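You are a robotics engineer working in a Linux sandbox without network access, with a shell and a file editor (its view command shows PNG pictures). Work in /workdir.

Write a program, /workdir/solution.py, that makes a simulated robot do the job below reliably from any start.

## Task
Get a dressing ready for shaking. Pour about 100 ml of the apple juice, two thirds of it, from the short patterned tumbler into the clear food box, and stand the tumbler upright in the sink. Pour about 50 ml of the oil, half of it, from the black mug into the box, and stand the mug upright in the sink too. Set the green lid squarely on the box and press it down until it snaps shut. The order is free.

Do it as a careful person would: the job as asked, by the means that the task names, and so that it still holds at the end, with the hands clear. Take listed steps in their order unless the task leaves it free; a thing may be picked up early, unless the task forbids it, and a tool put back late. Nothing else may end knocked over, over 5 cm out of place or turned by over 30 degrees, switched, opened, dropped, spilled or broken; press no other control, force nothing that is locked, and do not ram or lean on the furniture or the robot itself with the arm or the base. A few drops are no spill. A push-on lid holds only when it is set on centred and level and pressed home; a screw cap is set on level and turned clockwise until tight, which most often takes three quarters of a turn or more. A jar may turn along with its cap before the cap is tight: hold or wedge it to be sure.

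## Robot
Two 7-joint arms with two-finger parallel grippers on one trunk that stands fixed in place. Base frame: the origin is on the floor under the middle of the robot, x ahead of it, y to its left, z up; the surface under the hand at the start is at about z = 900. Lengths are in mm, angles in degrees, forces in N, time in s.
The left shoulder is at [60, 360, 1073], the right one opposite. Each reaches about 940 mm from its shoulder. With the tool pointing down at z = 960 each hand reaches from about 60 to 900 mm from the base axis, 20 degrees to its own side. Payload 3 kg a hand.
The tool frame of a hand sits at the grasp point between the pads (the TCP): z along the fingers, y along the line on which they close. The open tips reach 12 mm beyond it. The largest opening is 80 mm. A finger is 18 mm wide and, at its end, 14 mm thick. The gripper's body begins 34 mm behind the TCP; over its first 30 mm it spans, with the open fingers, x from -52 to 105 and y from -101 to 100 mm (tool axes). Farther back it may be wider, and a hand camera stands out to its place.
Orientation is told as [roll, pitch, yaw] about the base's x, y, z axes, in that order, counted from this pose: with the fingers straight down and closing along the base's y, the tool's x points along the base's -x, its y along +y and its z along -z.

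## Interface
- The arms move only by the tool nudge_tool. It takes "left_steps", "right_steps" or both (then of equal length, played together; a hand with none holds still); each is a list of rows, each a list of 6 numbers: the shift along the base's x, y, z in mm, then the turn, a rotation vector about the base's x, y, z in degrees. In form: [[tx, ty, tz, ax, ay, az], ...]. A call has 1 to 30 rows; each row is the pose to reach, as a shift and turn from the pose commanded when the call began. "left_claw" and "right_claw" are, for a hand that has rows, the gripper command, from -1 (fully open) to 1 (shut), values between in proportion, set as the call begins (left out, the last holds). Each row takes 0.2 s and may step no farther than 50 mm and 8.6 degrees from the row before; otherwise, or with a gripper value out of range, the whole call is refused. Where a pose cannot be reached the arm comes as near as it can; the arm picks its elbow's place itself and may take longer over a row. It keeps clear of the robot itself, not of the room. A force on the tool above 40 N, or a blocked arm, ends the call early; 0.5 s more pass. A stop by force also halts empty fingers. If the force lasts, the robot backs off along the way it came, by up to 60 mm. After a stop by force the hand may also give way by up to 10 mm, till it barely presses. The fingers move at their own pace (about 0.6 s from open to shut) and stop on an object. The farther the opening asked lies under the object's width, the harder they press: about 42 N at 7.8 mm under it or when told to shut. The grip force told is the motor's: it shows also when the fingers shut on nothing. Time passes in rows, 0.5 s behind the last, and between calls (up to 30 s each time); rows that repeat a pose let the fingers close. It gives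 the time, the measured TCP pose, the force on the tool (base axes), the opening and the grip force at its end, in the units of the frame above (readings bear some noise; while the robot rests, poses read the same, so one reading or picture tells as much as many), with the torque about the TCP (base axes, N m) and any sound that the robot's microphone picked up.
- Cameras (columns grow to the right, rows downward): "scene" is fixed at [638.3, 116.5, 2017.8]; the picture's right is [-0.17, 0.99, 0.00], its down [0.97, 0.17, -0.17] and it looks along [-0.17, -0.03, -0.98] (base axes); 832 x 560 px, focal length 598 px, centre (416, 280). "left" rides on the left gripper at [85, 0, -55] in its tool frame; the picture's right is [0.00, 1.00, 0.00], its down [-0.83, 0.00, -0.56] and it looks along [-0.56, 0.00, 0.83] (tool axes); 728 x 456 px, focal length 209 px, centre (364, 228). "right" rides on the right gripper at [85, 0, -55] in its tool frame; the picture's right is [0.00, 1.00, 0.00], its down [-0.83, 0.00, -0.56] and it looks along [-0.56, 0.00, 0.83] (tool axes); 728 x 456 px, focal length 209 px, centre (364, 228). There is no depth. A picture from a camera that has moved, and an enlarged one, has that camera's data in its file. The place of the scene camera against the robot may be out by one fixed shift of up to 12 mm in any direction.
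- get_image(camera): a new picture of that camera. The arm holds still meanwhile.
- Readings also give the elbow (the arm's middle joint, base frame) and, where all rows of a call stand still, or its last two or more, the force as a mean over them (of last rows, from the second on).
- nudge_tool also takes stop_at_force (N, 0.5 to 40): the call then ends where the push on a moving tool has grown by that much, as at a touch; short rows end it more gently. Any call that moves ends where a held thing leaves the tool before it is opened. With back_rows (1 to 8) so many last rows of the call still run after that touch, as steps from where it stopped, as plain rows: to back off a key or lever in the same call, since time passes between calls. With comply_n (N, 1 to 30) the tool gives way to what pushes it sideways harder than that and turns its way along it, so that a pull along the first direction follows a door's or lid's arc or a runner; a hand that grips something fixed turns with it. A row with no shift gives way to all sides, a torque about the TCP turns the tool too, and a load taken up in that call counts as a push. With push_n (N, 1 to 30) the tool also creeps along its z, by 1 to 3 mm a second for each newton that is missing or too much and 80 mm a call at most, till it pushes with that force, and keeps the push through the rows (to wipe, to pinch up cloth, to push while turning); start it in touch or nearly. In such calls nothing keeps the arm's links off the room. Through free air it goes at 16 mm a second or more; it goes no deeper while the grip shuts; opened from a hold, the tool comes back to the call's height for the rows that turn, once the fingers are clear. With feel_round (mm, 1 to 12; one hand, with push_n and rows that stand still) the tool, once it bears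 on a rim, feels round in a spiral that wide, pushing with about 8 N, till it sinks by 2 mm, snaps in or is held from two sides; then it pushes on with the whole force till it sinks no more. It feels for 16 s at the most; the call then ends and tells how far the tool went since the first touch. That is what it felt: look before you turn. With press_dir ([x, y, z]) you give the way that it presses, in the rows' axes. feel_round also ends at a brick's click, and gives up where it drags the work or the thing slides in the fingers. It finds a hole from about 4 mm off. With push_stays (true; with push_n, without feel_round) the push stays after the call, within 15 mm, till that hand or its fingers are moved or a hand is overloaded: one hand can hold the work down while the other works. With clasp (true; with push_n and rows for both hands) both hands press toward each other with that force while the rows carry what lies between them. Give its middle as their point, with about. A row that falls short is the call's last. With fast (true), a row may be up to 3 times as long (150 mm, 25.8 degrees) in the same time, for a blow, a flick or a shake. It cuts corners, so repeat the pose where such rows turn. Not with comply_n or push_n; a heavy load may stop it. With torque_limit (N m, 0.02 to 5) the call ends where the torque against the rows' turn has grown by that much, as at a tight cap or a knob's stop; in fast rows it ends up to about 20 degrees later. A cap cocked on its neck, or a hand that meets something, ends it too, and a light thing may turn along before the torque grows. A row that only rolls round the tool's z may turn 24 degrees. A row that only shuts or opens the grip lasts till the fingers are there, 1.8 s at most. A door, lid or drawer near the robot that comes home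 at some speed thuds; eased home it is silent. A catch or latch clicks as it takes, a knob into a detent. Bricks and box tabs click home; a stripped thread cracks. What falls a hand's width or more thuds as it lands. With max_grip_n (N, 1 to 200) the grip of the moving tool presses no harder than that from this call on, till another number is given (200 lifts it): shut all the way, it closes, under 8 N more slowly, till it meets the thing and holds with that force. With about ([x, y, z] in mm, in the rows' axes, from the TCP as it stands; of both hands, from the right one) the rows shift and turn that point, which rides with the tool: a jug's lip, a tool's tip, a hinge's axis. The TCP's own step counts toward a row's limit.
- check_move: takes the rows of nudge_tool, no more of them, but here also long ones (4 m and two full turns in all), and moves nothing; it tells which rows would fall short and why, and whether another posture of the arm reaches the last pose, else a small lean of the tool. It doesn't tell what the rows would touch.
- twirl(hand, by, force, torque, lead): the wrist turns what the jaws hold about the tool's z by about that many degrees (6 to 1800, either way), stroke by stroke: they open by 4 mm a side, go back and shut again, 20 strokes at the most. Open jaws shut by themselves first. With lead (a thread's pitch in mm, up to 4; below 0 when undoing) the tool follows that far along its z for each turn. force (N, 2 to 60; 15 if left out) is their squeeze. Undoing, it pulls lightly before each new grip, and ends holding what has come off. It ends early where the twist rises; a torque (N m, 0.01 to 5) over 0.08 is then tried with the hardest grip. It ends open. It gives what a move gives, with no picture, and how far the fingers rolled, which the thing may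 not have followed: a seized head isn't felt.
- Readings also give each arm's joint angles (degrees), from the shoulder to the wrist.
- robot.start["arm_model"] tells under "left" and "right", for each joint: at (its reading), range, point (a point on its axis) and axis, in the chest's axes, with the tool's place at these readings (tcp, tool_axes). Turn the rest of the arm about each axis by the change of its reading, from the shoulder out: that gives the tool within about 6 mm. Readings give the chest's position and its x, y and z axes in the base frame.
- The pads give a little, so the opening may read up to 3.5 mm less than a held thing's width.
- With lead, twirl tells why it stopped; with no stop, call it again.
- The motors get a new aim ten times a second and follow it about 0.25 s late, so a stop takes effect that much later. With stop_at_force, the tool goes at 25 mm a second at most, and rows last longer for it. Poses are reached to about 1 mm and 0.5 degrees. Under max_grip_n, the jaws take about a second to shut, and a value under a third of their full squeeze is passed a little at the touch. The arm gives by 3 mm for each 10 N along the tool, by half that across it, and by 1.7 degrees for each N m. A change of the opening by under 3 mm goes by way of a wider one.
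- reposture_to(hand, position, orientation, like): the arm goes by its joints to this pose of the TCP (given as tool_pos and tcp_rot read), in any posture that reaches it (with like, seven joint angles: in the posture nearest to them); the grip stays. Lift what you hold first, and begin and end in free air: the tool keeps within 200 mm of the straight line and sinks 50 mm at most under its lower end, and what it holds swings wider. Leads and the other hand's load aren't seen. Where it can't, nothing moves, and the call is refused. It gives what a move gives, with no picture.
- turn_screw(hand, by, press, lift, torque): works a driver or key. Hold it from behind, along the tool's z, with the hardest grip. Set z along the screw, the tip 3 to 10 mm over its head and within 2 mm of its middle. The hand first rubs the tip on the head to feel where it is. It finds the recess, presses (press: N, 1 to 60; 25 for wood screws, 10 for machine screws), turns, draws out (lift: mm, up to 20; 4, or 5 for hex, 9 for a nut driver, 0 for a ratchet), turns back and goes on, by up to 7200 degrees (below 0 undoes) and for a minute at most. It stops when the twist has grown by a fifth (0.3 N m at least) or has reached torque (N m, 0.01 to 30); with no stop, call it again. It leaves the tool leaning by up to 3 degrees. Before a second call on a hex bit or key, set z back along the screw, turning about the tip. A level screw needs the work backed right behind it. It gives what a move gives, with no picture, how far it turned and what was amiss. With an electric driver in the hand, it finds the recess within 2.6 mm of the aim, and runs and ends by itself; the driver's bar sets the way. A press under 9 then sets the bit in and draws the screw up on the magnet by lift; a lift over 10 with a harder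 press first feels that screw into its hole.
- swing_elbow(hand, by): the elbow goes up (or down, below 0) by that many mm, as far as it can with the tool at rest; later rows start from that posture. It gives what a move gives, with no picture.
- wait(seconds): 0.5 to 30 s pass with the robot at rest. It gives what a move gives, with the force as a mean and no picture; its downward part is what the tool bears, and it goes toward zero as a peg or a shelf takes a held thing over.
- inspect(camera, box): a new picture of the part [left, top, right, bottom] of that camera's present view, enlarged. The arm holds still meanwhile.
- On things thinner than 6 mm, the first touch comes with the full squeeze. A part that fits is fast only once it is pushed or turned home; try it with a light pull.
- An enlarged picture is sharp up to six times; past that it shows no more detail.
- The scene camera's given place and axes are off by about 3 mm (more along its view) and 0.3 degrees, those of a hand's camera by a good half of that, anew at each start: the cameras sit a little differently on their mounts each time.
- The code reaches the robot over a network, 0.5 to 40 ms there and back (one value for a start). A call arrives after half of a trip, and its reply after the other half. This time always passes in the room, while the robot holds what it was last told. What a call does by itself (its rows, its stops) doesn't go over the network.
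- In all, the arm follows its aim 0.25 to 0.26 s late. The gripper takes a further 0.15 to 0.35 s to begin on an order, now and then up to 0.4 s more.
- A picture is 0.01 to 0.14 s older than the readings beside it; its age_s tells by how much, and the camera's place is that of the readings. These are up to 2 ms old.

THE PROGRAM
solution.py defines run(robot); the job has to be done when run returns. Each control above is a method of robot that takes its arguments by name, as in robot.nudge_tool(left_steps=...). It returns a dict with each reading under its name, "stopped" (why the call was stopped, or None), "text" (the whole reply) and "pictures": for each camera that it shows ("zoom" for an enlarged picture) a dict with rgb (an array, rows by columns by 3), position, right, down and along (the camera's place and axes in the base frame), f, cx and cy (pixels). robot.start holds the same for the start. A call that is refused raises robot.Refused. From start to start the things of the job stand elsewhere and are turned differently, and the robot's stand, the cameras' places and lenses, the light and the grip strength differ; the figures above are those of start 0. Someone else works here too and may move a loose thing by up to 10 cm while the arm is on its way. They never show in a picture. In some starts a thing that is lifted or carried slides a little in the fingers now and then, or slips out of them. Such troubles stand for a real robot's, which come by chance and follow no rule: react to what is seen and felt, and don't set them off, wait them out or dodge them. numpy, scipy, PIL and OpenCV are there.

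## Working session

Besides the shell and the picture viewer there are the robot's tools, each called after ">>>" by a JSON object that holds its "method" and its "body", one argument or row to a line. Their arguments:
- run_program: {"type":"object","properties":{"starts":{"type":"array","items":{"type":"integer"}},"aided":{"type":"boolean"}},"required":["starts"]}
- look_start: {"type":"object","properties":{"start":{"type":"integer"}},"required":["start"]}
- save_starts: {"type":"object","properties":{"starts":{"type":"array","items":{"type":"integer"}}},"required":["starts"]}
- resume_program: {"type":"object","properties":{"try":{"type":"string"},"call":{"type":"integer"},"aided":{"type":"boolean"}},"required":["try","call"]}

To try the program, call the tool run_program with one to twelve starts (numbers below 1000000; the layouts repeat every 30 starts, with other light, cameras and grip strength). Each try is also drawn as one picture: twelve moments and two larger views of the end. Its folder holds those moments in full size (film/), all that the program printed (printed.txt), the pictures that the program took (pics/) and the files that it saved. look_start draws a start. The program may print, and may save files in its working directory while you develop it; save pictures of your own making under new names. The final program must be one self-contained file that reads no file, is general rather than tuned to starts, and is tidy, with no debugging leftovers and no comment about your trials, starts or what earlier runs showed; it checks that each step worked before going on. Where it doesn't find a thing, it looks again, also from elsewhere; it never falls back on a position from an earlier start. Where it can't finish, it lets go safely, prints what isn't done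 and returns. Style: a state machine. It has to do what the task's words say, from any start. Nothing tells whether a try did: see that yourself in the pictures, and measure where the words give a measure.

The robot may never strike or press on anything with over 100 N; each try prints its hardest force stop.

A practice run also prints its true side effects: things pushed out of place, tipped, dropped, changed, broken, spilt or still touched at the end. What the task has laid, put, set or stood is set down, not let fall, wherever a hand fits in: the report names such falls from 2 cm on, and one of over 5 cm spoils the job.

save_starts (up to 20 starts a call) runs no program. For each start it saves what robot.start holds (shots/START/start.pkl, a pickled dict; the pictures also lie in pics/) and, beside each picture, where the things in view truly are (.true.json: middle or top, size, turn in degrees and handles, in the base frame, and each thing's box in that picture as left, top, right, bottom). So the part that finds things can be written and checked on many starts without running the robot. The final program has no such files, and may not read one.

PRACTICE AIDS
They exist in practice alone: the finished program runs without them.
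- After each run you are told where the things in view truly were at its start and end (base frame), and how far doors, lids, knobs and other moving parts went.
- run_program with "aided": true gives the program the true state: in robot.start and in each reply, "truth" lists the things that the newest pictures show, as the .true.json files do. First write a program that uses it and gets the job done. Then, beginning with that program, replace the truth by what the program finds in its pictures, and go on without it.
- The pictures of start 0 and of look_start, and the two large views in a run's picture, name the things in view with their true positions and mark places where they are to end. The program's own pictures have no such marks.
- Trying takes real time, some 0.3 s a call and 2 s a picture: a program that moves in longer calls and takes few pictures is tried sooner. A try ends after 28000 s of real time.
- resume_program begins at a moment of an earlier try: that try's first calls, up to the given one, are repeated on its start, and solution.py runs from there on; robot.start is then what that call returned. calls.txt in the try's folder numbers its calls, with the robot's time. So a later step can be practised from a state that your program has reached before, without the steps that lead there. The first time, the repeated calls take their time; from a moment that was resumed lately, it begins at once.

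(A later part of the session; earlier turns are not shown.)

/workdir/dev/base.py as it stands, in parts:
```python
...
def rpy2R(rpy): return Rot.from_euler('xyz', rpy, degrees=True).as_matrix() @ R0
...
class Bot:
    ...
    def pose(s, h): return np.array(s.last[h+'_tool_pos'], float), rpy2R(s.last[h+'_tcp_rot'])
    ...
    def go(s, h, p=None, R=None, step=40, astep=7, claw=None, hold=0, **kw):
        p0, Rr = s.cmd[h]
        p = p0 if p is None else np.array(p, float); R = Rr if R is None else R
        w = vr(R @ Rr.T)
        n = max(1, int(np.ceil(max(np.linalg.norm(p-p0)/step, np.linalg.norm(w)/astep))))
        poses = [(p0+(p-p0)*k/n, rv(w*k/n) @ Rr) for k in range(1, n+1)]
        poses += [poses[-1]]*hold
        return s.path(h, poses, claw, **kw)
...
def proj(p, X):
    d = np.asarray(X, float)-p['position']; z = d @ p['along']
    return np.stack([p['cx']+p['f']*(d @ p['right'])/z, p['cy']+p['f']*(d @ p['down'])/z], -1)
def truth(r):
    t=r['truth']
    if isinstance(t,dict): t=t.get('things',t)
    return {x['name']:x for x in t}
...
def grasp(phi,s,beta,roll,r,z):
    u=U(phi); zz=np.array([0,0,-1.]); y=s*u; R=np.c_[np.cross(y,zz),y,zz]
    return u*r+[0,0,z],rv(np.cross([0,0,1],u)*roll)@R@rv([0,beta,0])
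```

View /workdir/dev/m.png

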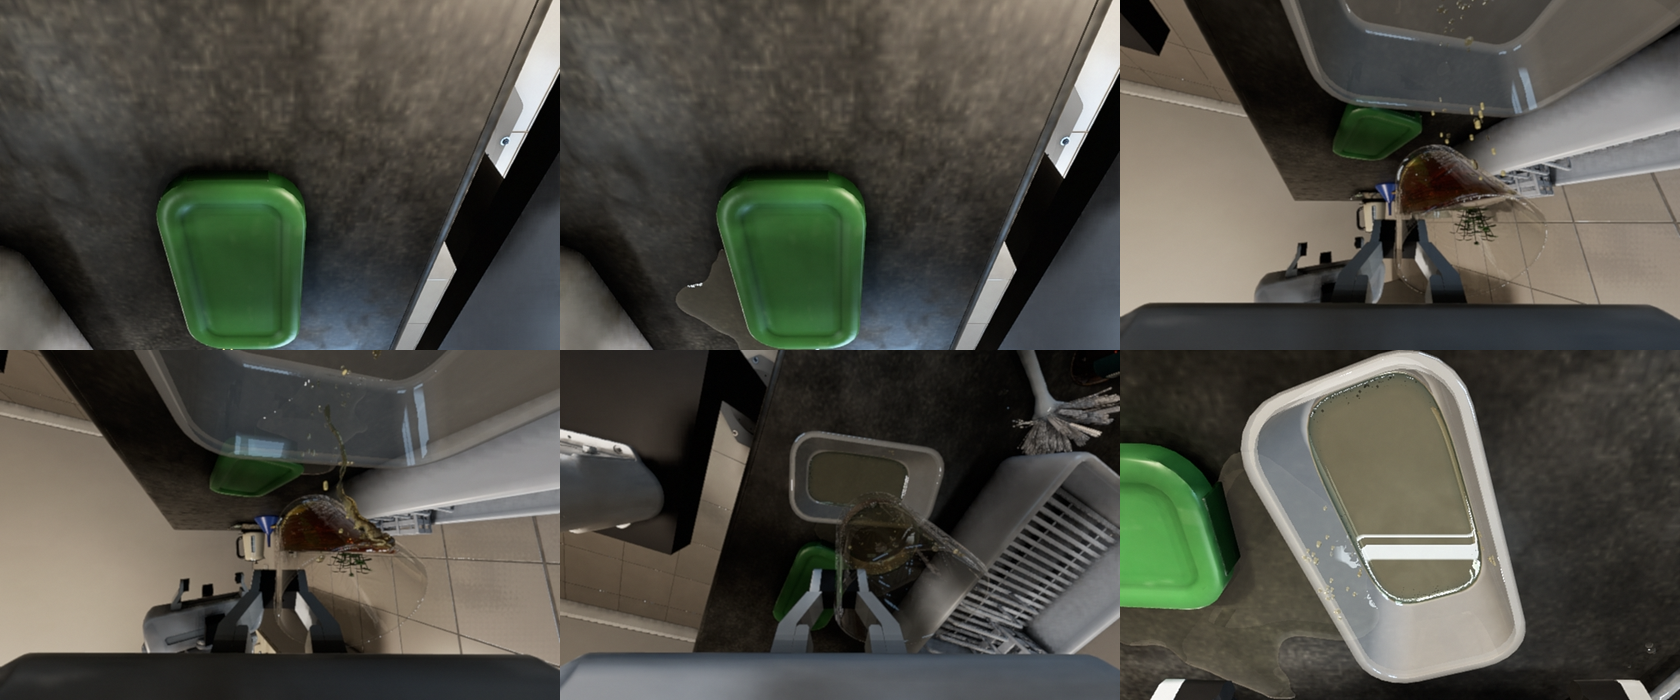

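```bash
cd /workdir && ls -l --time-style=full-iso runs/011_start0/*.pkl | awk '{print $7,$9}' | sort; grep -n image runs/011_start0/calls.txt | awk '{printf "%s ",$2}'; cat dev/base.py > solution.py; cat >> solution.py <<'E'
def zoomfov(b,cam,ref,X,half,name):
    P,R=b.pose(cam); P0,Rr,p0=ref[cam]
    A=R@Rr.T
    p=dict(p0); p['position']=P+A@(p0['position']-P0)
    for k in ('right','down','along'): p[k]=A@p0[k]
    u=proj(p,X); h=half*p['f']/((np.array(X)-p['position'])@p['along']); w=h*728/456
    l=np.clip(u[0]-w,0,728-2*w); t=np.clip(u[1]-h,0,456-2*h)
    return b.pic(cam,name,[l,t,l+2*w,t+2*h])
def run(robot):
    b = Bot(robot); t0=time.time()
    ref={h:(*b.pose(h),robot.start['pictures'][h]) for h in ('left','right')}
    TT={}
    def pic(cam,name,box=None):
        r = robot.get_image(camera=cam) if box is None else robot.inspect(camera=cam, box=box)
        p=r['pictures'][cam if box is None else 'zoom']; pickle.dump(p,open(name+'.pkl','wb'))
        TT[name]=r['truth']; T.update(truth(r))
    T=truth(robot.start)
    b.go('right',[440,-280,1240],rpy2R([0,15,0]),step=45); pic('right','R1')
    b.go('left',[440,400,1240],rpy2R([0,15,0]),step=45); pic('left','L1')
    b.go('left',[570,90,1240],rpy2R([0,0,0]),step=45); pic('left','L2'); pic('left','L2z',[182,70,546,298])
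    tum=np.array(T['patterned tumbler']['centre']); c=np.r_[tum[:2],0]
    gp,gR=grasp(170,-1,15,5,38,993-15)
    b.go('left',c+[-90,0,1160],rpy2R([0,-10,0]),step=45); zoomfov(b,'left',ref,c+[0,20,980],150,'tumA')
    b.go('left',c+gp+[0,0,170],gR,step=45,astep=8); zoomfov(b,'left',ref,c+[0,20,980],130,'tumB')
    lid=np.array(T['lid']['centre']); box=np.array(T['food box']['centre']); mug=np.array(T['mug']['centre'])
    b.go('left',[480,300,1200],step=45,astep=8)
    b.go('left',mug+[40,0,190],rpy2R([0,0,0]),step=45,astep=8); zoomfov(b,'left',ref,mug,110,'mugA')
    b.go('left',mug+[-20,0,150],rpy2R([0,0,-70]),step=45,astep=8); zoomfov(b,'left',ref,mug,100,'mugB')
    b.go('right',box+[50,0,200],rpy2R([0,0,0]),step=45); zoomfov(b,'right',ref,box,120,'boxA')
    b.go('right',box+[0,20,160],rpy2R([0,0,70]),step=45,astep=8); zoomfov(b,'right',ref,box,110,'boxB')
    b.go('right',lid+[-20,20,150],rpy2R([0,0,90]),step=45,astep=8); zoomfov(b,'right',ref,lid,110,'lidA')
    pic('scene','S')
    pickle.dump((TT,robot.start['truth']),open('truth.pkl','wb'))
    import os,glob
    for f in glob.glob('*.png'): os.remove(f)
E
```

```text
19:13:57.461542067 runs/011_start0/flow56.pkl
19:14:00.016295925 runs/011_start0/own56.pkl
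19:18:47.980069151 runs/011_start0/flow64.pkl
19:18:51.923610796 runs/011_start0/own64.pkl
19:27:27.859616934 runs/011_start0/after.pkl
19:28:13.723012760 runs/011_start0/box.pkl
29.3 33.7 33.7 45.1 60.4 72.7 85.0 86.4 97.4 109.8 111.1 122.2 134.3 146.5 158.6 183.9 184.0 194.4 
```

>>> {"method": "run_program", "body": {
  "starts": [1,2,3,4,5,6,7,8,9,10,11,12],
  "aided": true
}}

```text
start 1: the program ran to its end; ended at 22 s after 23 calls; force stops 0; side effects: none; picture: runs/012_start1/film.png
truly, at the start (base frame, mm): patterned tumbler middle [652.0, 59.0, 946.0], turned -78.0 degrees; food box middle [434.0, -132.0, 930.0], turned -90.0 degrees; sink bowl top [621.0, 408.0, 750.0], turned -90.0 degrees; mug middle [318.0, 503.0, 941.0], turned 179.0 degrees; dish drainer middle [698.0, -177.0, 950.0], turned -90.0 degrees; beer bottle middle [576.0, 124.0, 1004.0], turned -90.0 degrees; dish brush middle [489.0, 75.0, 922.0], turned -24.0 degrees; table fork middle [449.0, 162.0, 907.0], turned -17.0 degrees; tall glass middle [710.0, 125.0, 964.0], turned -82.0 degrees; pressure sprayer bottle middle [891.0, 39.0, 993.0], turned -90.0 degrees; lid middle [390.0, -321.0, 913.0], turned -90.0 degrees; tall glass middle [810.0, 128.0, 964.0], turned -65.0 degrees; soap pump middle [868.0, 177.0, 1056.0], slid to -0.0 (shut 0.0, open 11.0); mixer tap spout middle [829.0, 528.0, 1170.0], turned to 24.0 degrees (shut 0.0, open 60.0); pump collar middle [872.0, 181.0, 973.0], turned -86.0 degrees
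truly, at the end (base frame, mm): patterned tumbler middle [652.0, 59.0, 946.0], turned -78.0 degrees; food box middle [434.0, -132.0, 930.0], turned -90.0 degrees; sink bowl top [621.0, 408.0, 750.0], turned -90.0 degrees; mug middle [318.0, 503.0, 941.0], turned 179.0 degrees; lid middle [390.0, -321.0, 913.0], turned -90.0 degrees; sink plug middle [365.0, 630.0, 913.0], turned -90.0 degrees; spoon middle [375.0, 800.0, 909.0], turned -78.0 degrees; sprayer pump head middle [639.0, -472.0, 945.0], turned -5.0 degrees; relief valve middle [628.0, -563.0, 960.0], slid to -0.0 (shut 0.0, open 8.0); dish drainer middle [698.0, -177.0, 950.0], turned -90.0 degrees; sprayer plunger middle [615.0, -579.0, 928.0], slid to 0.0 (shut 0.0, open 85.0); dish brush middle [489.0, 75.0, 922.0], turned -24.0 degrees; table fork middle [449.0, 162.0, 907.0], turned -17.0 degrees; thumb lever middle [661.0, -580.0, 912.0], turned to -0.0 degrees (shut 0.0, open 14.0)
truly, parts that move: soap pump slides from 0 (shut) to 11 (open) mm: -0 at the start, -0 to -0 on the way, -0 at the end; mixer tap spout turns from 0 (shut) to 60 (open) degrees: 24 at the start, 24 to 24 on the way, 24 at the end; relief valve slides from 0 (shut) to 8 (open) mm: -0 at the start, -0 to -0 on the way, -0 at the end; sprayer plunger slides from 0 (shut) to 85 (open) mm: 0 at the start, 0 to 0 on the way, 0 at the end; thumb lever turns from 0 (shut) to 14 (open) degrees: -0 at the start, -0 to -0 on the way, -0 at the end

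start 2: the program ran to its end; ended at 25 s after 23 calls; force stops 0; side effects: none; picture: runs/012_start2/film.png
truly, at the start (base frame, mm): patterned tumbler middle [752.0, 109.0, 946.0], turned -78.0 degrees; food box middle [582.0, -79.0, 930.0], turned 86.0 degrees; sink bowl top [721.0, 458.0, 750.0], turned -90.0 degrees; mug middle [377.0, 363.0, 941.0], turned 124.0 degrees; table fork middle [549.0, 212.0, 907.0], turned -17.0 degrees; beer bottle middle [676.0, 174.0, 1004.0], turned -90.0 degrees; lid middle [490.0, -271.0, 913.0], turned -90.0 degrees; dish brush middle [589.0, 125.0, 922.0], turned -24.0 degrees; dish drainer middle [798.0, -127.0, 950.0], turned -90.0 degrees; sink plug middle [465.0, 680.0, 913.0], turned -90.0 degrees; tall glass middle [810.0, 175.0, 964.0], turned -82.0 degrees
truly, at the end (base frame, mm): patterned tumbler middle [752.0, 109.0, 946.0], turned -78.0 degrees; food box middle [582.0, -79.0, 930.0], turned 86.0 degrees; sink bowl top [721.0, 458.0, 750.0], turned -90.0 degrees; mug middle [377.0, 363.0, 941.0], turned 124.0 degrees; lid middle [490.0, -271.0, 913.0], turned -90.0 degrees; table fork middle [549.0, 212.0, 907.0], turned -17.0 degrees; sprayer pump head middle [739.0, -422.0, 945.0], turned -5.0 degrees; dish drainer middle [798.0, -127.0, 950.0], turned -90.0 degrees; sink plug middle [465.0, 680.0, 913.0], turned -90.0 degrees; relief valve middle [728.0, -513.0, 960.0], slid to -0.0 (shut 0.0, open 8.0); beer bottle middle [676.0, 174.0, 1004.0], turned -90.0 degrees; sprayer plunger middle [715.0, -529.0, 928.0], slid to 0.0 (shut 0.0, open 85.0); dish brush middle [589.0, 125.0, 922.0], turned -24.0 degrees
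truly, parts that move: soap pump slides from 0 (shut) to 11 (open) mm: -0 at the start, -0 to -0 on the way, -0 at the end; relief valve slides from 0 (shut) to 8 (open) mm: -0 at the start, -0 to -0 on the way, -0 at the end; sprayer plunger slides from 0 (shut) to 85 (open) mm: 0 at the start, 0 to 0 on the way, 0 at the end

start 3: the program ran to its end; ended at 25 s after 23 calls; force stops 0; side effects: none; picture: runs/012_start3/film.png
truly, at the start (base frame, mm): patterned tumbler middle [752.0, 9.0, 946.0], turned -78.0 degrees; food box middle [427.0, -178.0, 930.0], turned 38.0 degrees; sink bowl top [721.0, 358.0, 750.0], turned -90.0 degrees; mug middle [384.0, 431.0, 941.0], turned -150.0 degrees; lid middle [490.0, -371.0, 913.0], turned -90.0 degrees; beer bottle middle [676.0, 74.0, 1004.0], turned -90.0 degrees; dish brush middle [589.0, 25.0, 922.0], turned -24.0 degrees; mixer tap spout middle [929.0, 478.0, 1170.0], turned to 24.0 degrees (shut 0.0, open 60.0); table fork middle [549.0, 112.0, 907.0], turned -17.0 degrees; dish drainer middle [798.0, -227.0, 950.0], turned -90.0 degrees; tall glass middle [810.0, 75.0, 964.0], turned -82.0 degrees; soap pump middle [968.0, 127.0, 1056.0], slid to -0.0 (shut 0.0, open 11.0)
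truly, at the end (base frame, mm): patterned tumbler middle [752.0, 9.0, 946.0], turned -78.0 degrees; food box middle [427.0, -178.0, 930.0], turned 38.0 degrees; sink bowl top [721.0, 358.0, 750.0], turned -90.0 degrees; mug middle [384.0, 431.0, 941.0], turned -150.0 degrees; lid middle [490.0, -371.0, 913.0], turned -90.0 degrees; sink plug middle [465.0, 580.0, 913.0], turned -90.0 degrees; spoon middle [475.0, 750.0, 909.0], turned -78.0 degrees; sprayer pump head middle [739.0, -522.0, 945.0], turned -5.0 degrees; dish drainer middle [798.0, -227.0, 950.0], turned -90.0 degrees; relief valve middle [728.0, -613.0, 960.0], slid to -0.0 (shut 0.0, open 8.0); sprayer plunger middle [715.0, -629.0, 928.0], slid to 0.0 (shut 0.0, open 85.0); table fork middle [549.0, 112.0, 907.0], turned -17.0 degrees; dish brush middle [589.0, 25.0, 922.0], turned -24.0 degrees; thumb lever middle [761.0, -630.0, 912.0], turned to -0.0 degrees (shut 0.0, open 14.0)
truly, parts that move: mixer tap spout turns from 0 (shut) to 60 (open) degrees: 24 at the start, 24 to 24 on the way, 24 at the end; soap pump slides from 0 (shut) to 11 (open) mm: -0 at the start, -0 to -0 on the way, -0 at the end; relief valve slides from 0 (shut) to 8 (open) mm: -0 at the start, -0 to -0 on the way, -0 at the end; sprayer plunger slides from 0 (shut) to 85 (open) mm: 0 at the start, 0 to 0 on the way, 0 at the end; thumb lever turns from 0 (shut) to 14 (open) degrees: -0 at the start, -0 to -0 on the way, -0 at the end

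start 4: the program ran to its end; ended at 25 s after 23 calls; force stops 0; side effects: none; picture: runs/012_start4/film.png
truly, at the start (base frame, mm): patterned tumbler middle [652.0, 109.0, 946.0], turned -78.0 degrees; food box middle [287.0, -76.0, 930.0], turned 80.0 degrees; sink bowl top [621.0, 458.0, 750.0], turned -90.0 degrees; mug middle [371.0, 403.0, 941.0], turned -7.0 degrees; beer bottle middle [576.0, 174.0, 1004.0], turned -90.0 degrees; dish drainer middle [698.0, -127.0, 950.0], turned -90.0 degrees; mixer tap spout middle [829.0, 578.0, 1170.0], turned to 24.0 degrees (shut 0.0, open 60.0); dish brush middle [489.0, 125.0, 922.0], turned -24.0 degrees; table fork middle [449.0, 212.0, 907.0], turned -17.0 degrees; tall glass middle [710.0, 175.0, 964.0], turned -82.0 degrees; lid middle [390.0, -271.0, 913.0], turned -90.0 degrees; soap pump middle [868.0, 227.0, 1056.0], slid to -0.0 (shut 0.0, open 11.0)
truly, at the end (base frame, mm): patterned tumbler middle [652.0, 109.0, 946.0], turned -78.0 degrees; food box middle [287.0, -76.0, 930.0], turned 80.0 degrees; sink bowl top [621.0, 458.0, 750.0], turned -90.0 degrees; mug middle [371.0, 403.0, 941.0], turned -7.0 degrees; lid middle [390.0, -271.0, 913.0], turned -90.0 degrees; table fork middle [449.0, 212.0, 907.0], turned -17.0 degrees; sink plug middle [365.0, 680.0, 913.0], turned -90.0 degrees; beer bottle middle [576.0, 174.0, 1004.0], turned -90.0 degrees; sprayer pump head middle [639.0, -422.0, 945.0], turned -5.0 degrees; dish drainer middle [698.0, -127.0, 950.0], turned -90.0 degrees; relief valve middle [628.0, -513.0, 960.0], slid to -0.0 (shut 0.0, open 8.0); sprayer plunger middle [615.0, -529.0, 928.0], slid to 0.0 (shut 0.0, open 85.0); dish brush middle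 [489.0, 125.0, 922.0], turned -24.0 degrees; thumb lever middle [661.0, -530.0, 912.0], turned to -0.0 degrees (shut 0.0, open 14.0); tall glass middle [710.0, 175.0, 964.0], turned -82.0 degrees
truly, parts that move: mixer tap spout turns from 0 (shut) to 60 (open) degrees: 24 at the start, 24 to 24 on the way, 24 at the end; soap pump slides from 0 (shut) to 11 (open) mm: -0 at the start, -0 to -0 on the way, -0 at the end; relief valve slides from 0 (shut) to 8 (open) mm: -0 at the start, -0 to -0 on the way, -0 at the end; sprayer plunger slides from 0 (shut) to 85 (open) mm: 0 at the start, 0 to 0 on the way, 0 at the end; thumb lever turns from 0 (shut) to 14 (open) degrees: -0 at the start, -0 to -0 on the way, -0 at the end

start 5: the program ran to its end; ended at 23 s after 23 calls; force stops 0; side effects: none; picture: runs/012_start5/film.png
truly, at the start (base frame, mm): patterned tumbler middle [752.0, 109.0, 946.0], turned -78.0 degrees; food box middle [505.0, -72.0, 930.0], turned -150.0 degrees; sink bowl top [721.0, 458.0, 750.0], turned -90.0 degrees; mug middle [464.0, 457.0, 941.0], turned -150.0 degrees; beer bottle middle [676.0, 174.0, 1004.0], turned -90.0 degrees; table fork middle [549.0, 212.0, 907.0], turned -17.0 degrees; dish brush middle [589.0, 125.0, 922.0], turned -24.0 degrees; lid middle [490.0, -271.0, 913.0], turned -90.0 degrees; tall glass middle [810.0, 175.0, 964.0], turned -82.0 degrees
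truly, at the end (base frame, mm): patterned tumbler middle [752.0, 109.0, 946.0], turned -78.0 degrees; food box middle [505.0, -72.0, 930.0], turned -150.0 degrees; sink bowl top [721.0, 458.0, 750.0], turned -90.0 degrees; mug middle [464.0, 457.0, 941.0], turned -150.0 degrees; lid middle [490.0, -271.0, 913.0], turned -90.0 degrees; sink plug middle [465.0, 680.0, 913.0], turned -90.0 degrees; table fork middle [549.0, 212.0, 907.0], turned -17.0 degrees; sprayer pump head middle [739.0, -422.0, 945.0], turned -5.0 degrees; dish drainer middle [798.0, -127.0, 950.0], turned -90.0 degrees; relief valve middle [728.0, -513.0, 960.0], slid to -0.0 (shut 0.0, open 8.0); beer bottle middle [676.0, 174.0, 1004.0], turned -90.0 degrees; sprayer plunger middle [715.0, -529.0, 928.0], slid to 0.0 (shut 0.0, open 85.0); spoon middle [475.0, 850.0, 909.0], turned -78.0 degrees; dish brush middle [589.0, 125.0, 922.0], turned -24.0 degrees; thumb lever middle [761.0, -530.0, 912.0], turned to -0.0 degrees (shut 0.0, open 14.0)
truly, parts that move: soap pump slides from 0 (shut) to 11 (open) mm: -0 at the start, -0 to -0 on the way, -0 at the end; mixer tap spout turns from 0 (shut) to 60 (open) degrees: 24 at the start, 24 to 24 on the way, 24 at the end; relief valve slides from 0 (shut) to 8 (open) mm: -0 at the start, -0 to -0 on the way, -0 at the end; sprayer plunger slides from 0 (shut) to 85 (open) mm: 0 at the start, 0 to 0 on the way, 0 at the end; thumb lever turns from 0 (shut) to 14 (open) degrees: -0 at the start, -0 to -0 on the way, -0 at the end

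start 6: the program ran to its end; ended at 25 s after 23 calls; force stops 0; side effects: none; picture: runs/012_start6/film.png
truly, at the start (base frame, mm): patterned tumbler middle [752.0, 9.0, 946.0], turned -78.0 degrees; food box middle [480.0, -150.0, 930.0], turned -90.0 degrees; sink bowl top [721.0, 358.0, 750.0], turned -90.0 degrees; mug middle [394.0, 289.0, 941.0], turned -45.0 degrees; lid middle [490.0, -371.0, 913.0], turned -90.0 degrees; beer bottle middle [676.0, 74.0, 1004.0], turned -90.0 degrees; dish brush middle [589.0, 25.0, 922.0], turned -24.0 degrees; dish drainer middle [798.0, -227.0, 950.0], turned -90.0 degrees; table fork middle [549.0, 112.0, 907.0], turned -17.0 degrees
truly, at the end (base frame, mm): patterned tumbler middle [752.0, 9.0, 946.0], turned -78.0 degrees; food box middle [480.0, -150.0, 930.0], turned -90.0 degrees; sink bowl top [721.0, 358.0, 750.0], turned -90.0 degrees; mug middle [394.0, 289.0, 941.0], turned -45.0 degrees; lid middle [490.0, -371.0, 913.0], turned -90.0 degrees; table fork middle [549.0, 112.0, 907.0], turned -17.0 degrees; sink plug middle [465.0, 580.0, 913.0], turned -90.0 degrees; sprayer pump head middle [739.0, -522.0, 945.0], turned -5.0 degrees; dish drainer middle [798.0, -227.0, 950.0], turned -90.0 degrees; relief valve middle [728.0, -613.0, 960.0], slid to -0.0 (shut 0.0, open 8.0); beer bottle middle [676.0, 74.0, 1004.0], turned -90.0 degrees; sprayer plunger middle [715.0, -629.0, 928.0], slid to 0.0 (shut 0.0, open 85.0); dish brush middle [589.0, 25.0, 922.0], turned -24.0 degrees
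truly, parts that move: soap pump slides from 0 (shut) to 11 (open) mm: -0 at the start, -0 to -0 on the way, -0 at the end; relief valve slides from 0 (shut) to 8 (open) mm: -0 at the start, -0 to -0 on the way, -0 at the end; sprayer plunger slides from 0 (shut) to 85 (open) mm: 0 at the start, 0 to 0 on the way, 0 at the end

start 7: the program ran to its end; ended at 23 s after 23 calls; force stops 0; side effects: none; picture: runs/012_start7/film.png
truly, at the start (base frame, mm): patterned tumbler middle [702.0, 109.0, 946.0], turned -78.0 degrees; food box middle [394.0, -63.0, 930.0], turned 0.0 degrees; sink bowl top [671.0, 458.0, 750.0], turned -90.0 degrees; mug middle [424.0, 554.0, 941.0], turned 63.0 degrees; beer bottle middle [626.0, 174.0, 1004.0], turned -90.0 degrees; lid middle [440.0, -271.0, 913.0], turned -90.0 degrees; table fork middle [499.0, 212.0, 907.0], turned -17.0 degrees; dish brush middle [539.0, 125.0, 922.0], turned -24.0 degrees; dish drainer middle [748.0, -127.0, 950.0], turned -90.0 degrees
truly, at the end (base frame, mm): patterned tumbler middle [702.0, 109.0, 946.0], turned -78.0 degrees; food box middle [394.0, -63.0, 930.0], turned 0.0 degrees; sink bowl top [671.0, 458.0, 750.0], turned -90.0 degrees; mug middle [424.0, 554.0, 941.0], turned 63.0 degrees; lid middle [440.0, -271.0, 913.0], turned -90.0 degrees; sink plug middle [415.0, 680.0, 913.0], turned -90.0 degrees; spoon middle [425.0, 850.0, 909.0], turned -78.0 degrees; sprayer pump head middle [689.0, -422.0, 945.0], turned -5.0 degrees; dish drainer middle [748.0, -127.0, 950.0], turned -90.0 degrees; relief valve middle [678.0, -513.0, 960.0], slid to -0.0 (shut 0.0, open 8.0); sprayer plunger middle [665.0, -529.0, 928.0], slid to 0.0 (shut 0.0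, open 85.0); table fork middle [499.0, 212.0, 907.0], turned -17.0 degrees; dish brush middle [539.0, 125.0, 922.0], turned -24.0 degrees; thumb lever middle [711.0, -530.0, 912.0], turned to -0.0 degrees (shut 0.0, open 14.0)
truly, parts that move: relief valve slides from 0 (shut) to 8 (open) mm: -0 at the start, -0 to -0 on the way, -0 at the end; soap pump slides from 0 (shut) to 11 (open) mm: -0 at the start, -0 to -0 on the way, -0 at the end; mixer tap spout turns from 0 (shut) to 60 (open) degrees: 24 at the start, 24 to 24 on the way, 24 at the end; sprayer plunger slides from 0 (shut) to 85 (open) mm: 0 at the start, 0 to 0 on the way, 0 at the end; thumb lever turns from 0 (shut) to 14 (open) degrees: -0 at the start, -0 to -0 on the way, -0 at the end

start 8: the program ran to its end; ended at 22 s after 23 calls; force stops 0; side effects: none; picture: runs/012_start8/film.png
truly, at the start (base frame, mm): patterned tumbler middle [652.0, 59.0, 946.0], turned -78.0 degrees; food box middle [386.0, -146.0, 930.0], turned -26.0 degrees; sink bowl top [621.0, 408.0, 750.0], turned -90.0 degrees; mug middle [327.0, 433.0, 941.0], turned -129.0 degrees; beer bottle middle [576.0, 124.0, 1004.0], turned -90.0 degrees; table fork middle [449.0, 162.0, 907.0], turned -17.0 degrees; tall glass middle [710.0, 125.0, 964.0], turned -82.0 degrees; dish brush middle [489.0, 75.0, 922.0], turned -24.0 degrees; dish drainer middle [698.0, -177.0, 950.0], turned -90.0 degrees; mixer tap spout middle [829.0, 528.0, 1170.0], turned to 24.0 degrees (shut 0.0, open 60.0); soap pump middle [868.0, 177.0, 1056.0], slid to -0.0 (shut 0.0, open 11.0); tall glass middle [810.0, 128.0, 964.0], turned -65.0 degrees; lid middle [390.0, -321.0, 913.0], turned -90.0 degrees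; pump collar middle [872.0, 180.0, 973.0], turned -86.0 degrees
truly, at the end (base frame, mm): patterned tumbler middle [652.0, 59.0, 946.0], turned -78.0 degrees; food box middle [386.0, -146.0, 930.0], turned -26.0 degrees; sink bowl top [621.0, 408.0, 750.0], turned -90.0 degrees; mug middle [327.0, 433.0, 941.0], turned -129.0 degrees; lid middle [390.0, -321.0, 913.0], turned -90.0 degrees; sink plug middle [365.0, 630.0, 913.0], turned -90.0 degrees; table fork middle [449.0, 162.0, 907.0], turned -17.0 degrees; sprayer pump head middle [639.0, -472.0, 945.0], turned -5.0 degrees; dish drainer middle [698.0, -177.0, 950.0], turned -90.0 degrees; relief valve middle [628.0, -563.0, 960.0], slid to -0.0 (shut 0.0, open 8.0); spoon middle [375.0, 800.0, 909.0], turned -78.0 degrees; sprayer plunger middle [615.0, -579.0, 928.0], slid to 0.0 (shut 0.0, open 85.0); dish brush middle [489.0, 75.0, 922.0], turned -24.0 degrees; beer bottle middle [576.0, 124.0, 1004.0], turned -90.0 degrees; thumb lever middle [661.0, -580.0, 912.0], turned to -0.0 degrees (shut 0.0, open 14.0)
truly, parts that move: mixer tap spout turns from 0 (shut) to 60 (open) degrees: 24 at the start, 24 to 24 on the way, 24 at the end; soap pump slides from 0 (shut) to 11 (open) mm: -0 at the start, -0 to -0 on the way, -0 at the end; relief valve slides from 0 (shut) to 8 (open) mm: -0 at the start, -0 to -0 on the way, -0 at the end; sprayer plunger slides from 0 (shut) to 85 (open) mm: 0 at the start, 0 to 0 on the way, 0 at the end; thumb lever turns from 0 (shut) to 14 (open) degrees: -0 at the start, -0 to -0 on the way, -0 at the end

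start 9: the program ran to its end; ended at 22 s after 23 calls; force stops 0; side effects: none; picture: runs/012_start9/film.png
truly, at the start (base frame, mm): patterned tumbler middle [652.0, 9.0, 946.0], turned -78.0 degrees; food box middle [380.0, -150.0, 930.0], turned -90.0 degrees; sink bowl top [621.0, 358.0, 750.0], turned -90.0 degrees; mug middle [336.0, 368.0, 941.0], turned -131.0 degrees; mixer tap spout middle [829.0, 478.0, 1170.0], turned to 24.0 degrees (shut 0.0, open 60.0); beer bottle middle [576.0, 74.0, 1004.0], turned -90.0 degrees; dish drainer middle [698.0, -227.0, 950.0], turned -90.0 degrees; dish brush middle [489.0, 25.0, 922.0], turned -24.0 degrees; lid middle [390.0, -371.0, 913.0], turned -90.0 degrees; soap pump middle [868.0, 127.0, 1056.0], slid to -0.0 (shut 0.0, open 11.0); tall glass middle [710.0, 75.0, 964.0], turned -82.0 degrees; chequered chopping board middle [927.0, 291.0, 1072.0], turned -90.0 degrees; table fork middle [449.0, 112.0, 907.0], turned -17.0 degrees; pump collar middle [872.0, 130.0, 973.0], turned -86.0 degrees; tall glass middle [810.0, 78.0, 964.0], turned -65.0 degrees
truly, at the end (base frame, mm): patterned tumbler middle [652.0, 9.0, 946.0], turned -78.0 degrees; food box middle [380.0, -150.0, 930.0], turned -90.0 degrees; sink bowl top [621.0, 358.0, 750.0], turned -90.0 degrees; mug middle [336.0, 368.0, 941.0], turned -131.0 degrees; lid middle [390.0, -371.0, 913.0], turned -90.0 degrees; sink plug middle [365.0, 580.0, 913.0], turned -90.0 degrees; table fork middle [449.0, 112.0, 907.0], turned -17.0 degrees; sprayer pump head middle [639.0, -522.0, 945.0], turned -5.0 degrees; dish drainer middle [698.0, -227.0, 950.0], turned -90.0 degrees; relief valve middle [628.0, -613.0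, 960.0], slid to -0.0 (shut 0.0, open 8.0); sprayer plunger middle [615.0, -629.0, 928.0], slid to 0.0 (shut 0.0, open 85.0); spoon middle [375.0, 750.0, 909.0], turned -78.0 degrees; beer bottle middle [576.0, 74.0, 1004.0], turned -90.0 degrees; dish brush middle [489.0, 25.0, 922.0], turned -24.0 degrees; thumb lever middle [661.0, -630.0, 912.0], turned to -0.0 degrees (shut 0.0, open 14.0)
truly, parts that move: mixer tap spout turns from 0 (shut) to 60 (open) degrees: 24 at the start, 24 to 24 on the way, 24 at the end; soap pump slides from 0 (shut) to 11 (open) mm: -0 at the start, -0 to -0 on the way, -0 at the end; relief valve slides from 0 (shut) to 8 (open) mm: -0 at the start, -0 to -0 on the way, -0 at the end; sprayer plunger slides from 0 (shut) to 85 (open) mm: 0 at the start, 0 to 0 on the way, 0 at the end; thumb lever turns from 0 (shut) to 14 (open) degrees: -0 at the start, -0 to -0 on the way, -0 at the end

start 10: the program ran to its end; ended at 23 s after 23 calls; force stops 0; side effects: none; picture: runs/012_start10/film.png
truly, at the start (base frame, mm): patterned tumbler middle [652.0, 9.0, 946.0], turned -78.0 degrees; food box middle [411.0, -172.0, 930.0], turned 145.0 degrees; sink bowl top [621.0, 358.0, 750.0], turned -90.0 degrees; mug middle [361.0, 404.0, 941.0], turned 111.0 degrees; beer bottle middle [576.0, 74.0, 1004.0], turned -90.0 degrees; tall glass middle [710.0, 75.0, 964.0], turned -82.0 degrees; table fork middle [449.0, 112.0, 907.0], turned -17.0 degrees; dish brush middle [489.0, 25.0, 922.0], turned -24.0 degrees; soap pump middle [868.0, 127.0, 1056.0], slid to -0.0 (shut 0.0, open 11.0); tall glass middle [810.0, 78.0, 964.0], turned -65.0 degrees; pump collar middle [872.0, 130.0, 973.0],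 turned -86.0 degrees; dish drainer middle [698.0, -227.0, 950.0], turned -90.0 degrees; mixer tap spout middle [829.0, 478.0, 1170.0], turned to 24.0 degrees (shut 0.0, open 60.0); soap dispenser middle [872.0, 130.0, 965.0], turned -86.0 degrees; chequered chopping board middle [927.0, 291.0, 1072.0], turned -90.0 degrees; lid middle [390.0, -371.0, 913.0], turned -90.0 degrees
truly, at the end (base frame, mm): patterned tumbler middle [652.0, 9.0, 946.0], turned -78.0 degrees; food box middle [411.0, -172.0, 930.0], turned 145.0 degrees; sink bowl top [621.0, 358.0, 750.0], turned -90.0 degrees; mug middle [361.0, 404.0, 941.0], turned 111.0 degrees; lid middle [390.0, -371.0, 913.0], turned -90.0 degrees; sink plug middle [365.0, 580.0, 913.0], turned -90.0 degrees; table fork middle [449.0, 112.0, 907.0], turned -17.0 degrees; spoon middle [375.0, 750.0, 909.0], turned -78.0 degrees; sprayer pump head middle [639.0, -522.0, 945.0], turned -5.0 degrees; dish drainer middle [698.0, -227.0, 950.0], turned -90.0 degrees; relief valve middle [628.0, -613.0, 960.0], slid to -0.0 (shut 0.0, open 8.0); sprayer plunger middle [615.0, -629.0, 928.0], slid to 0.0 (shut 0.0, open 85.0); dish brush middle [489.0, 25.0, 922.0], turned -24.0 degrees; beer bottle middle [576.0, 74.0, 1004.0], turned -90.0 degrees; thumb lever middle [661.0, -630.0, 912.0], turned to -0.0 degrees (shut 0.0, open 14.0)
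truly, parts that move: soap pump slides from 0 (shut) to 11 (open) mm: -0 at the start, -0 to -0 on the way, -0 at the end; mixer tap spout turns from 0 (shut) to 60 (open) degrees: 24 at the start, 24 to 24 on the way, 24 at the end; relief valve slides from 0 (shut) to 8 (open) mm: -0 at the start, -0 to -0 on the way, -0 at the end; sprayer plunger slides from 0 (shut) to 85 (open) mm: 0 at the start, 0 to 0 on the way, 0 at the end; thumb lever turns from 0 (shut) to 14 (open) degrees: -0 at the start, -0 to -0 on the way, -0 at the end

start 11: the program ran to its end; ended at 24 s after 23 calls; force stops 0; side effects: none; picture: runs/012_start11/film.png
truly, at the start (base frame, mm): patterned tumbler middle [702.0, 109.0, 946.0], turned -78.0 degrees; food box middle [424.0, -92.0, 930.0], turned -159.0 degrees; sink bowl top [671.0, 458.0, 750.0], turned -90.0 degrees; mug middle [344.0, 463.0, 941.0], turned 14.0 degrees; beer bottle middle [626.0, 174.0, 1004.0], turned -90.0 degrees; lid middle [440.0, -271.0, 913.0], turned -90.0 degrees; table fork middle [499.0, 212.0, 907.0], turned -17.0 degrees; dish brush middle [539.0, 125.0, 922.0], turned -24.0 degrees
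truly, at the end (base frame, mm): patterned tumbler middle [702.0, 109.0, 946.0], turned -78.0 degrees; food box middle [424.0, -92.0, 930.0], turned -159.0 degrees; sink bowl top [671.0, 458.0, 750.0], turned -90.0 degrees; lid middle [440.0, -271.0, 913.0], turned -90.0 degrees; sink plug middle [415.0, 680.0, 913.0], turned -90.0 degrees; table fork middle [499.0, 212.0, 907.0], turned -17.0 degrees; sprayer pump head middle [689.0, -422.0, 945.0], turned -5.0 degrees; dish drainer middle [748.0, -127.0, 950.0], turned -90.0 degrees; relief valve middle [678.0, -513.0, 960.0], slid to -0.0 (shut 0.0, open 8.0); sprayer plunger middle [665.0, -529.0, 928.0], slid to 0.0 (shut 0.0, open 85.0); dish brush middle [539.0, 125.0, 922.0], turned -24.0 degrees; beer bottle middle [626.0, 174.0, 1004.0], turned -90.0 degrees
truly, parts that move: relief valve slides from 0 (shut) to 8 (open) mm: -0 at the start, -0 to -0 on the way, -0 at the end; soap pump slides from 0 (shut) to 11 (open) mm: -0 at the start, -0 to -0 on the way, -0 at the end; sprayer plunger slides from 0 (shut) to 85 (open) mm: 0 at the start, 0 to 0 on the way, 0 at the end

start 12: the program ran to its end; ended at 22 s after 23 calls; force stops 0; side effects: none; picture: runs/012_start12/film.png
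truly, at the start (base frame, mm): patterned tumbler middle [702.0, 109.0, 946.0], turned -78.0 degrees; food box middle [441.0, -91.0, 930.0], turned -148.0 degrees; sink bowl top [671.0, 458.0, 750.0], turned -90.0 degrees; mug middle [411.0, 399.0, 941.0], turned -14.0 degrees; lid middle [440.0, -271.0, 913.0], turned -90.0 degrees; beer bottle middle [626.0, 174.0, 1004.0], turned -90.0 degrees; table fork middle [499.0, 212.0, 907.0], turned -17.0 degrees; mixer tap spout middle [879.0, 578.0, 1170.0], turned to 24.0 degrees (shut 0.0, open 60.0); dish brush middle [539.0, 125.0, 922.0], turned -24.0 degrees; dish drainer middle [748.0, -127.0, 950.0], turned -90.0 degrees; tall glass middle [760.0, 175.0, 964.0], turned -82.0 degrees
truly, at the end (base frame, mm): patterned tumbler middle [702.0, 109.0, 946.0], turned -78.0 degrees; food box middle [441.0, -91.0, 930.0], turned -148.0 degrees; sink bowl top [671.0, 458.0, 750.0], turned -90.0 degrees; mug middle [411.0, 399.0, 941.0], turned -14.0 degrees; lid middle [440.0, -271.0, 913.0], turned -90.0 degrees; table fork middle [499.0, 212.0, 907.0], turned -17.0 degrees; sink plug middle [415.0, 680.0, 913.0], turned -90.0 degrees; beer bottle middle [626.0, 174.0, 1004.0], turned -90.0 degrees; sprayer pump head middle [689.0, -422.0, 945.0], turned -5.0 degrees; dish drainer middle [748.0, -127.0, 950.0], turned -90.0 degrees; relief valve middle [678.0, -513.0, 960.0], slid to -0.0 (shut 0.0, open 8.0); sprayer plunger middle [665.0, -529.0, 928.0], slid to 0.0 (shut 0.0, open 85.0); dish brush middle [539.0, 125.0, 922.0], turned -24.0 degrees; onion scrap middle [660.0, 295.0, 751.0], turned -90.0 degrees
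truly, parts that move: mixer tap spout turns from 0 (shut) to 60 (open) degrees: 24 at the start, 24 to 24 on the way, 24 at the end; relief valve slides from 0 (shut) to 8 (open) mm: -0 at the start, -0 to -0 on the way, -0 at the end; soap pump slides from 0 (shut) to 11 (open) mm: -0 at the start, -0 to -0 on the way, -0 at the end; sprayer plunger slides from 0 (shut) to 85 (open) mm: 0 at the start, 0 to 0 on the way, 0 at the end
```

```bash
cd /workdir; for d in runs/01[2-9]* runs/02*; do echo $d $(ls -l --time-style=full-iso $d/R1.pkl $d/truth.pkl | awk '{print substr($7,1,8)}'); done
```

```text
runs/012_start1 19:32:49 19:33:26
runs/012_start10 19:34:09 19:34:46
runs/012_start11 19:33:32 19:34:14
runs/012_start12 19:34:15 19:34:52
runs/012_start2 19:33:33 19:34:13
runs/012_start3 19:34:11 19:34:50
runs/012_start4 19:33:36 19:34:16
runs/012_start5 19:34:12 19:34:46
runs/012_start6 19:32:50 19:33:33
runs/012_start7 19:33:31 19:34:13
runs/012_start8 19:32:52 19:33:32
runs/012_start9 19:32:50 19:33:33
runs/02*ls: cannot access 'runs/02*/R1.pkl': No such file or directory
ls: cannot access 'runs/02*/truth.pkl': No such file or directory
```

```bash
cd /workdir; cat > dev/mp.py <<'E'
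import sys,pickle,numpy as np,cv2
out,cols,w,g=sys.argv[1],int(sys.argv[2]),int(sys.argv[3]),float(sys.argv[4])
ims=[]
for f in sys.argv[5:]:
    a=pickle.load(open(f,'rb'))['rgb'][...,::-1]; a=(255*(a/255.)**g).astype(np.uint8)
    a=cv2.resize(a,(w,w*456//728),interpolation=cv2.INTER_AREA); cv2.putText(a,f.split('start')[-1][:-4],(3,14),0,.5,(0,255,255)); ims.append(a)
while len(ims)%cols: ims.append(ims[0]*0)
cv2.imwrite(out,np.vstack([np.hstack(ims[i:i+cols]) for i in range(0,len(ims),cols)]))
E
python3 dev/mp.py dev/m.png 3 600 0.8 runs/012_start{1,6,9}/L2z.pkl runs/012_start{1,6,9}/tumB.pkl runs/012_start{1,6,9}/L1.pkl runs/012_start{1,6,9}/mugA.pkl
```

```text
(no output)
```

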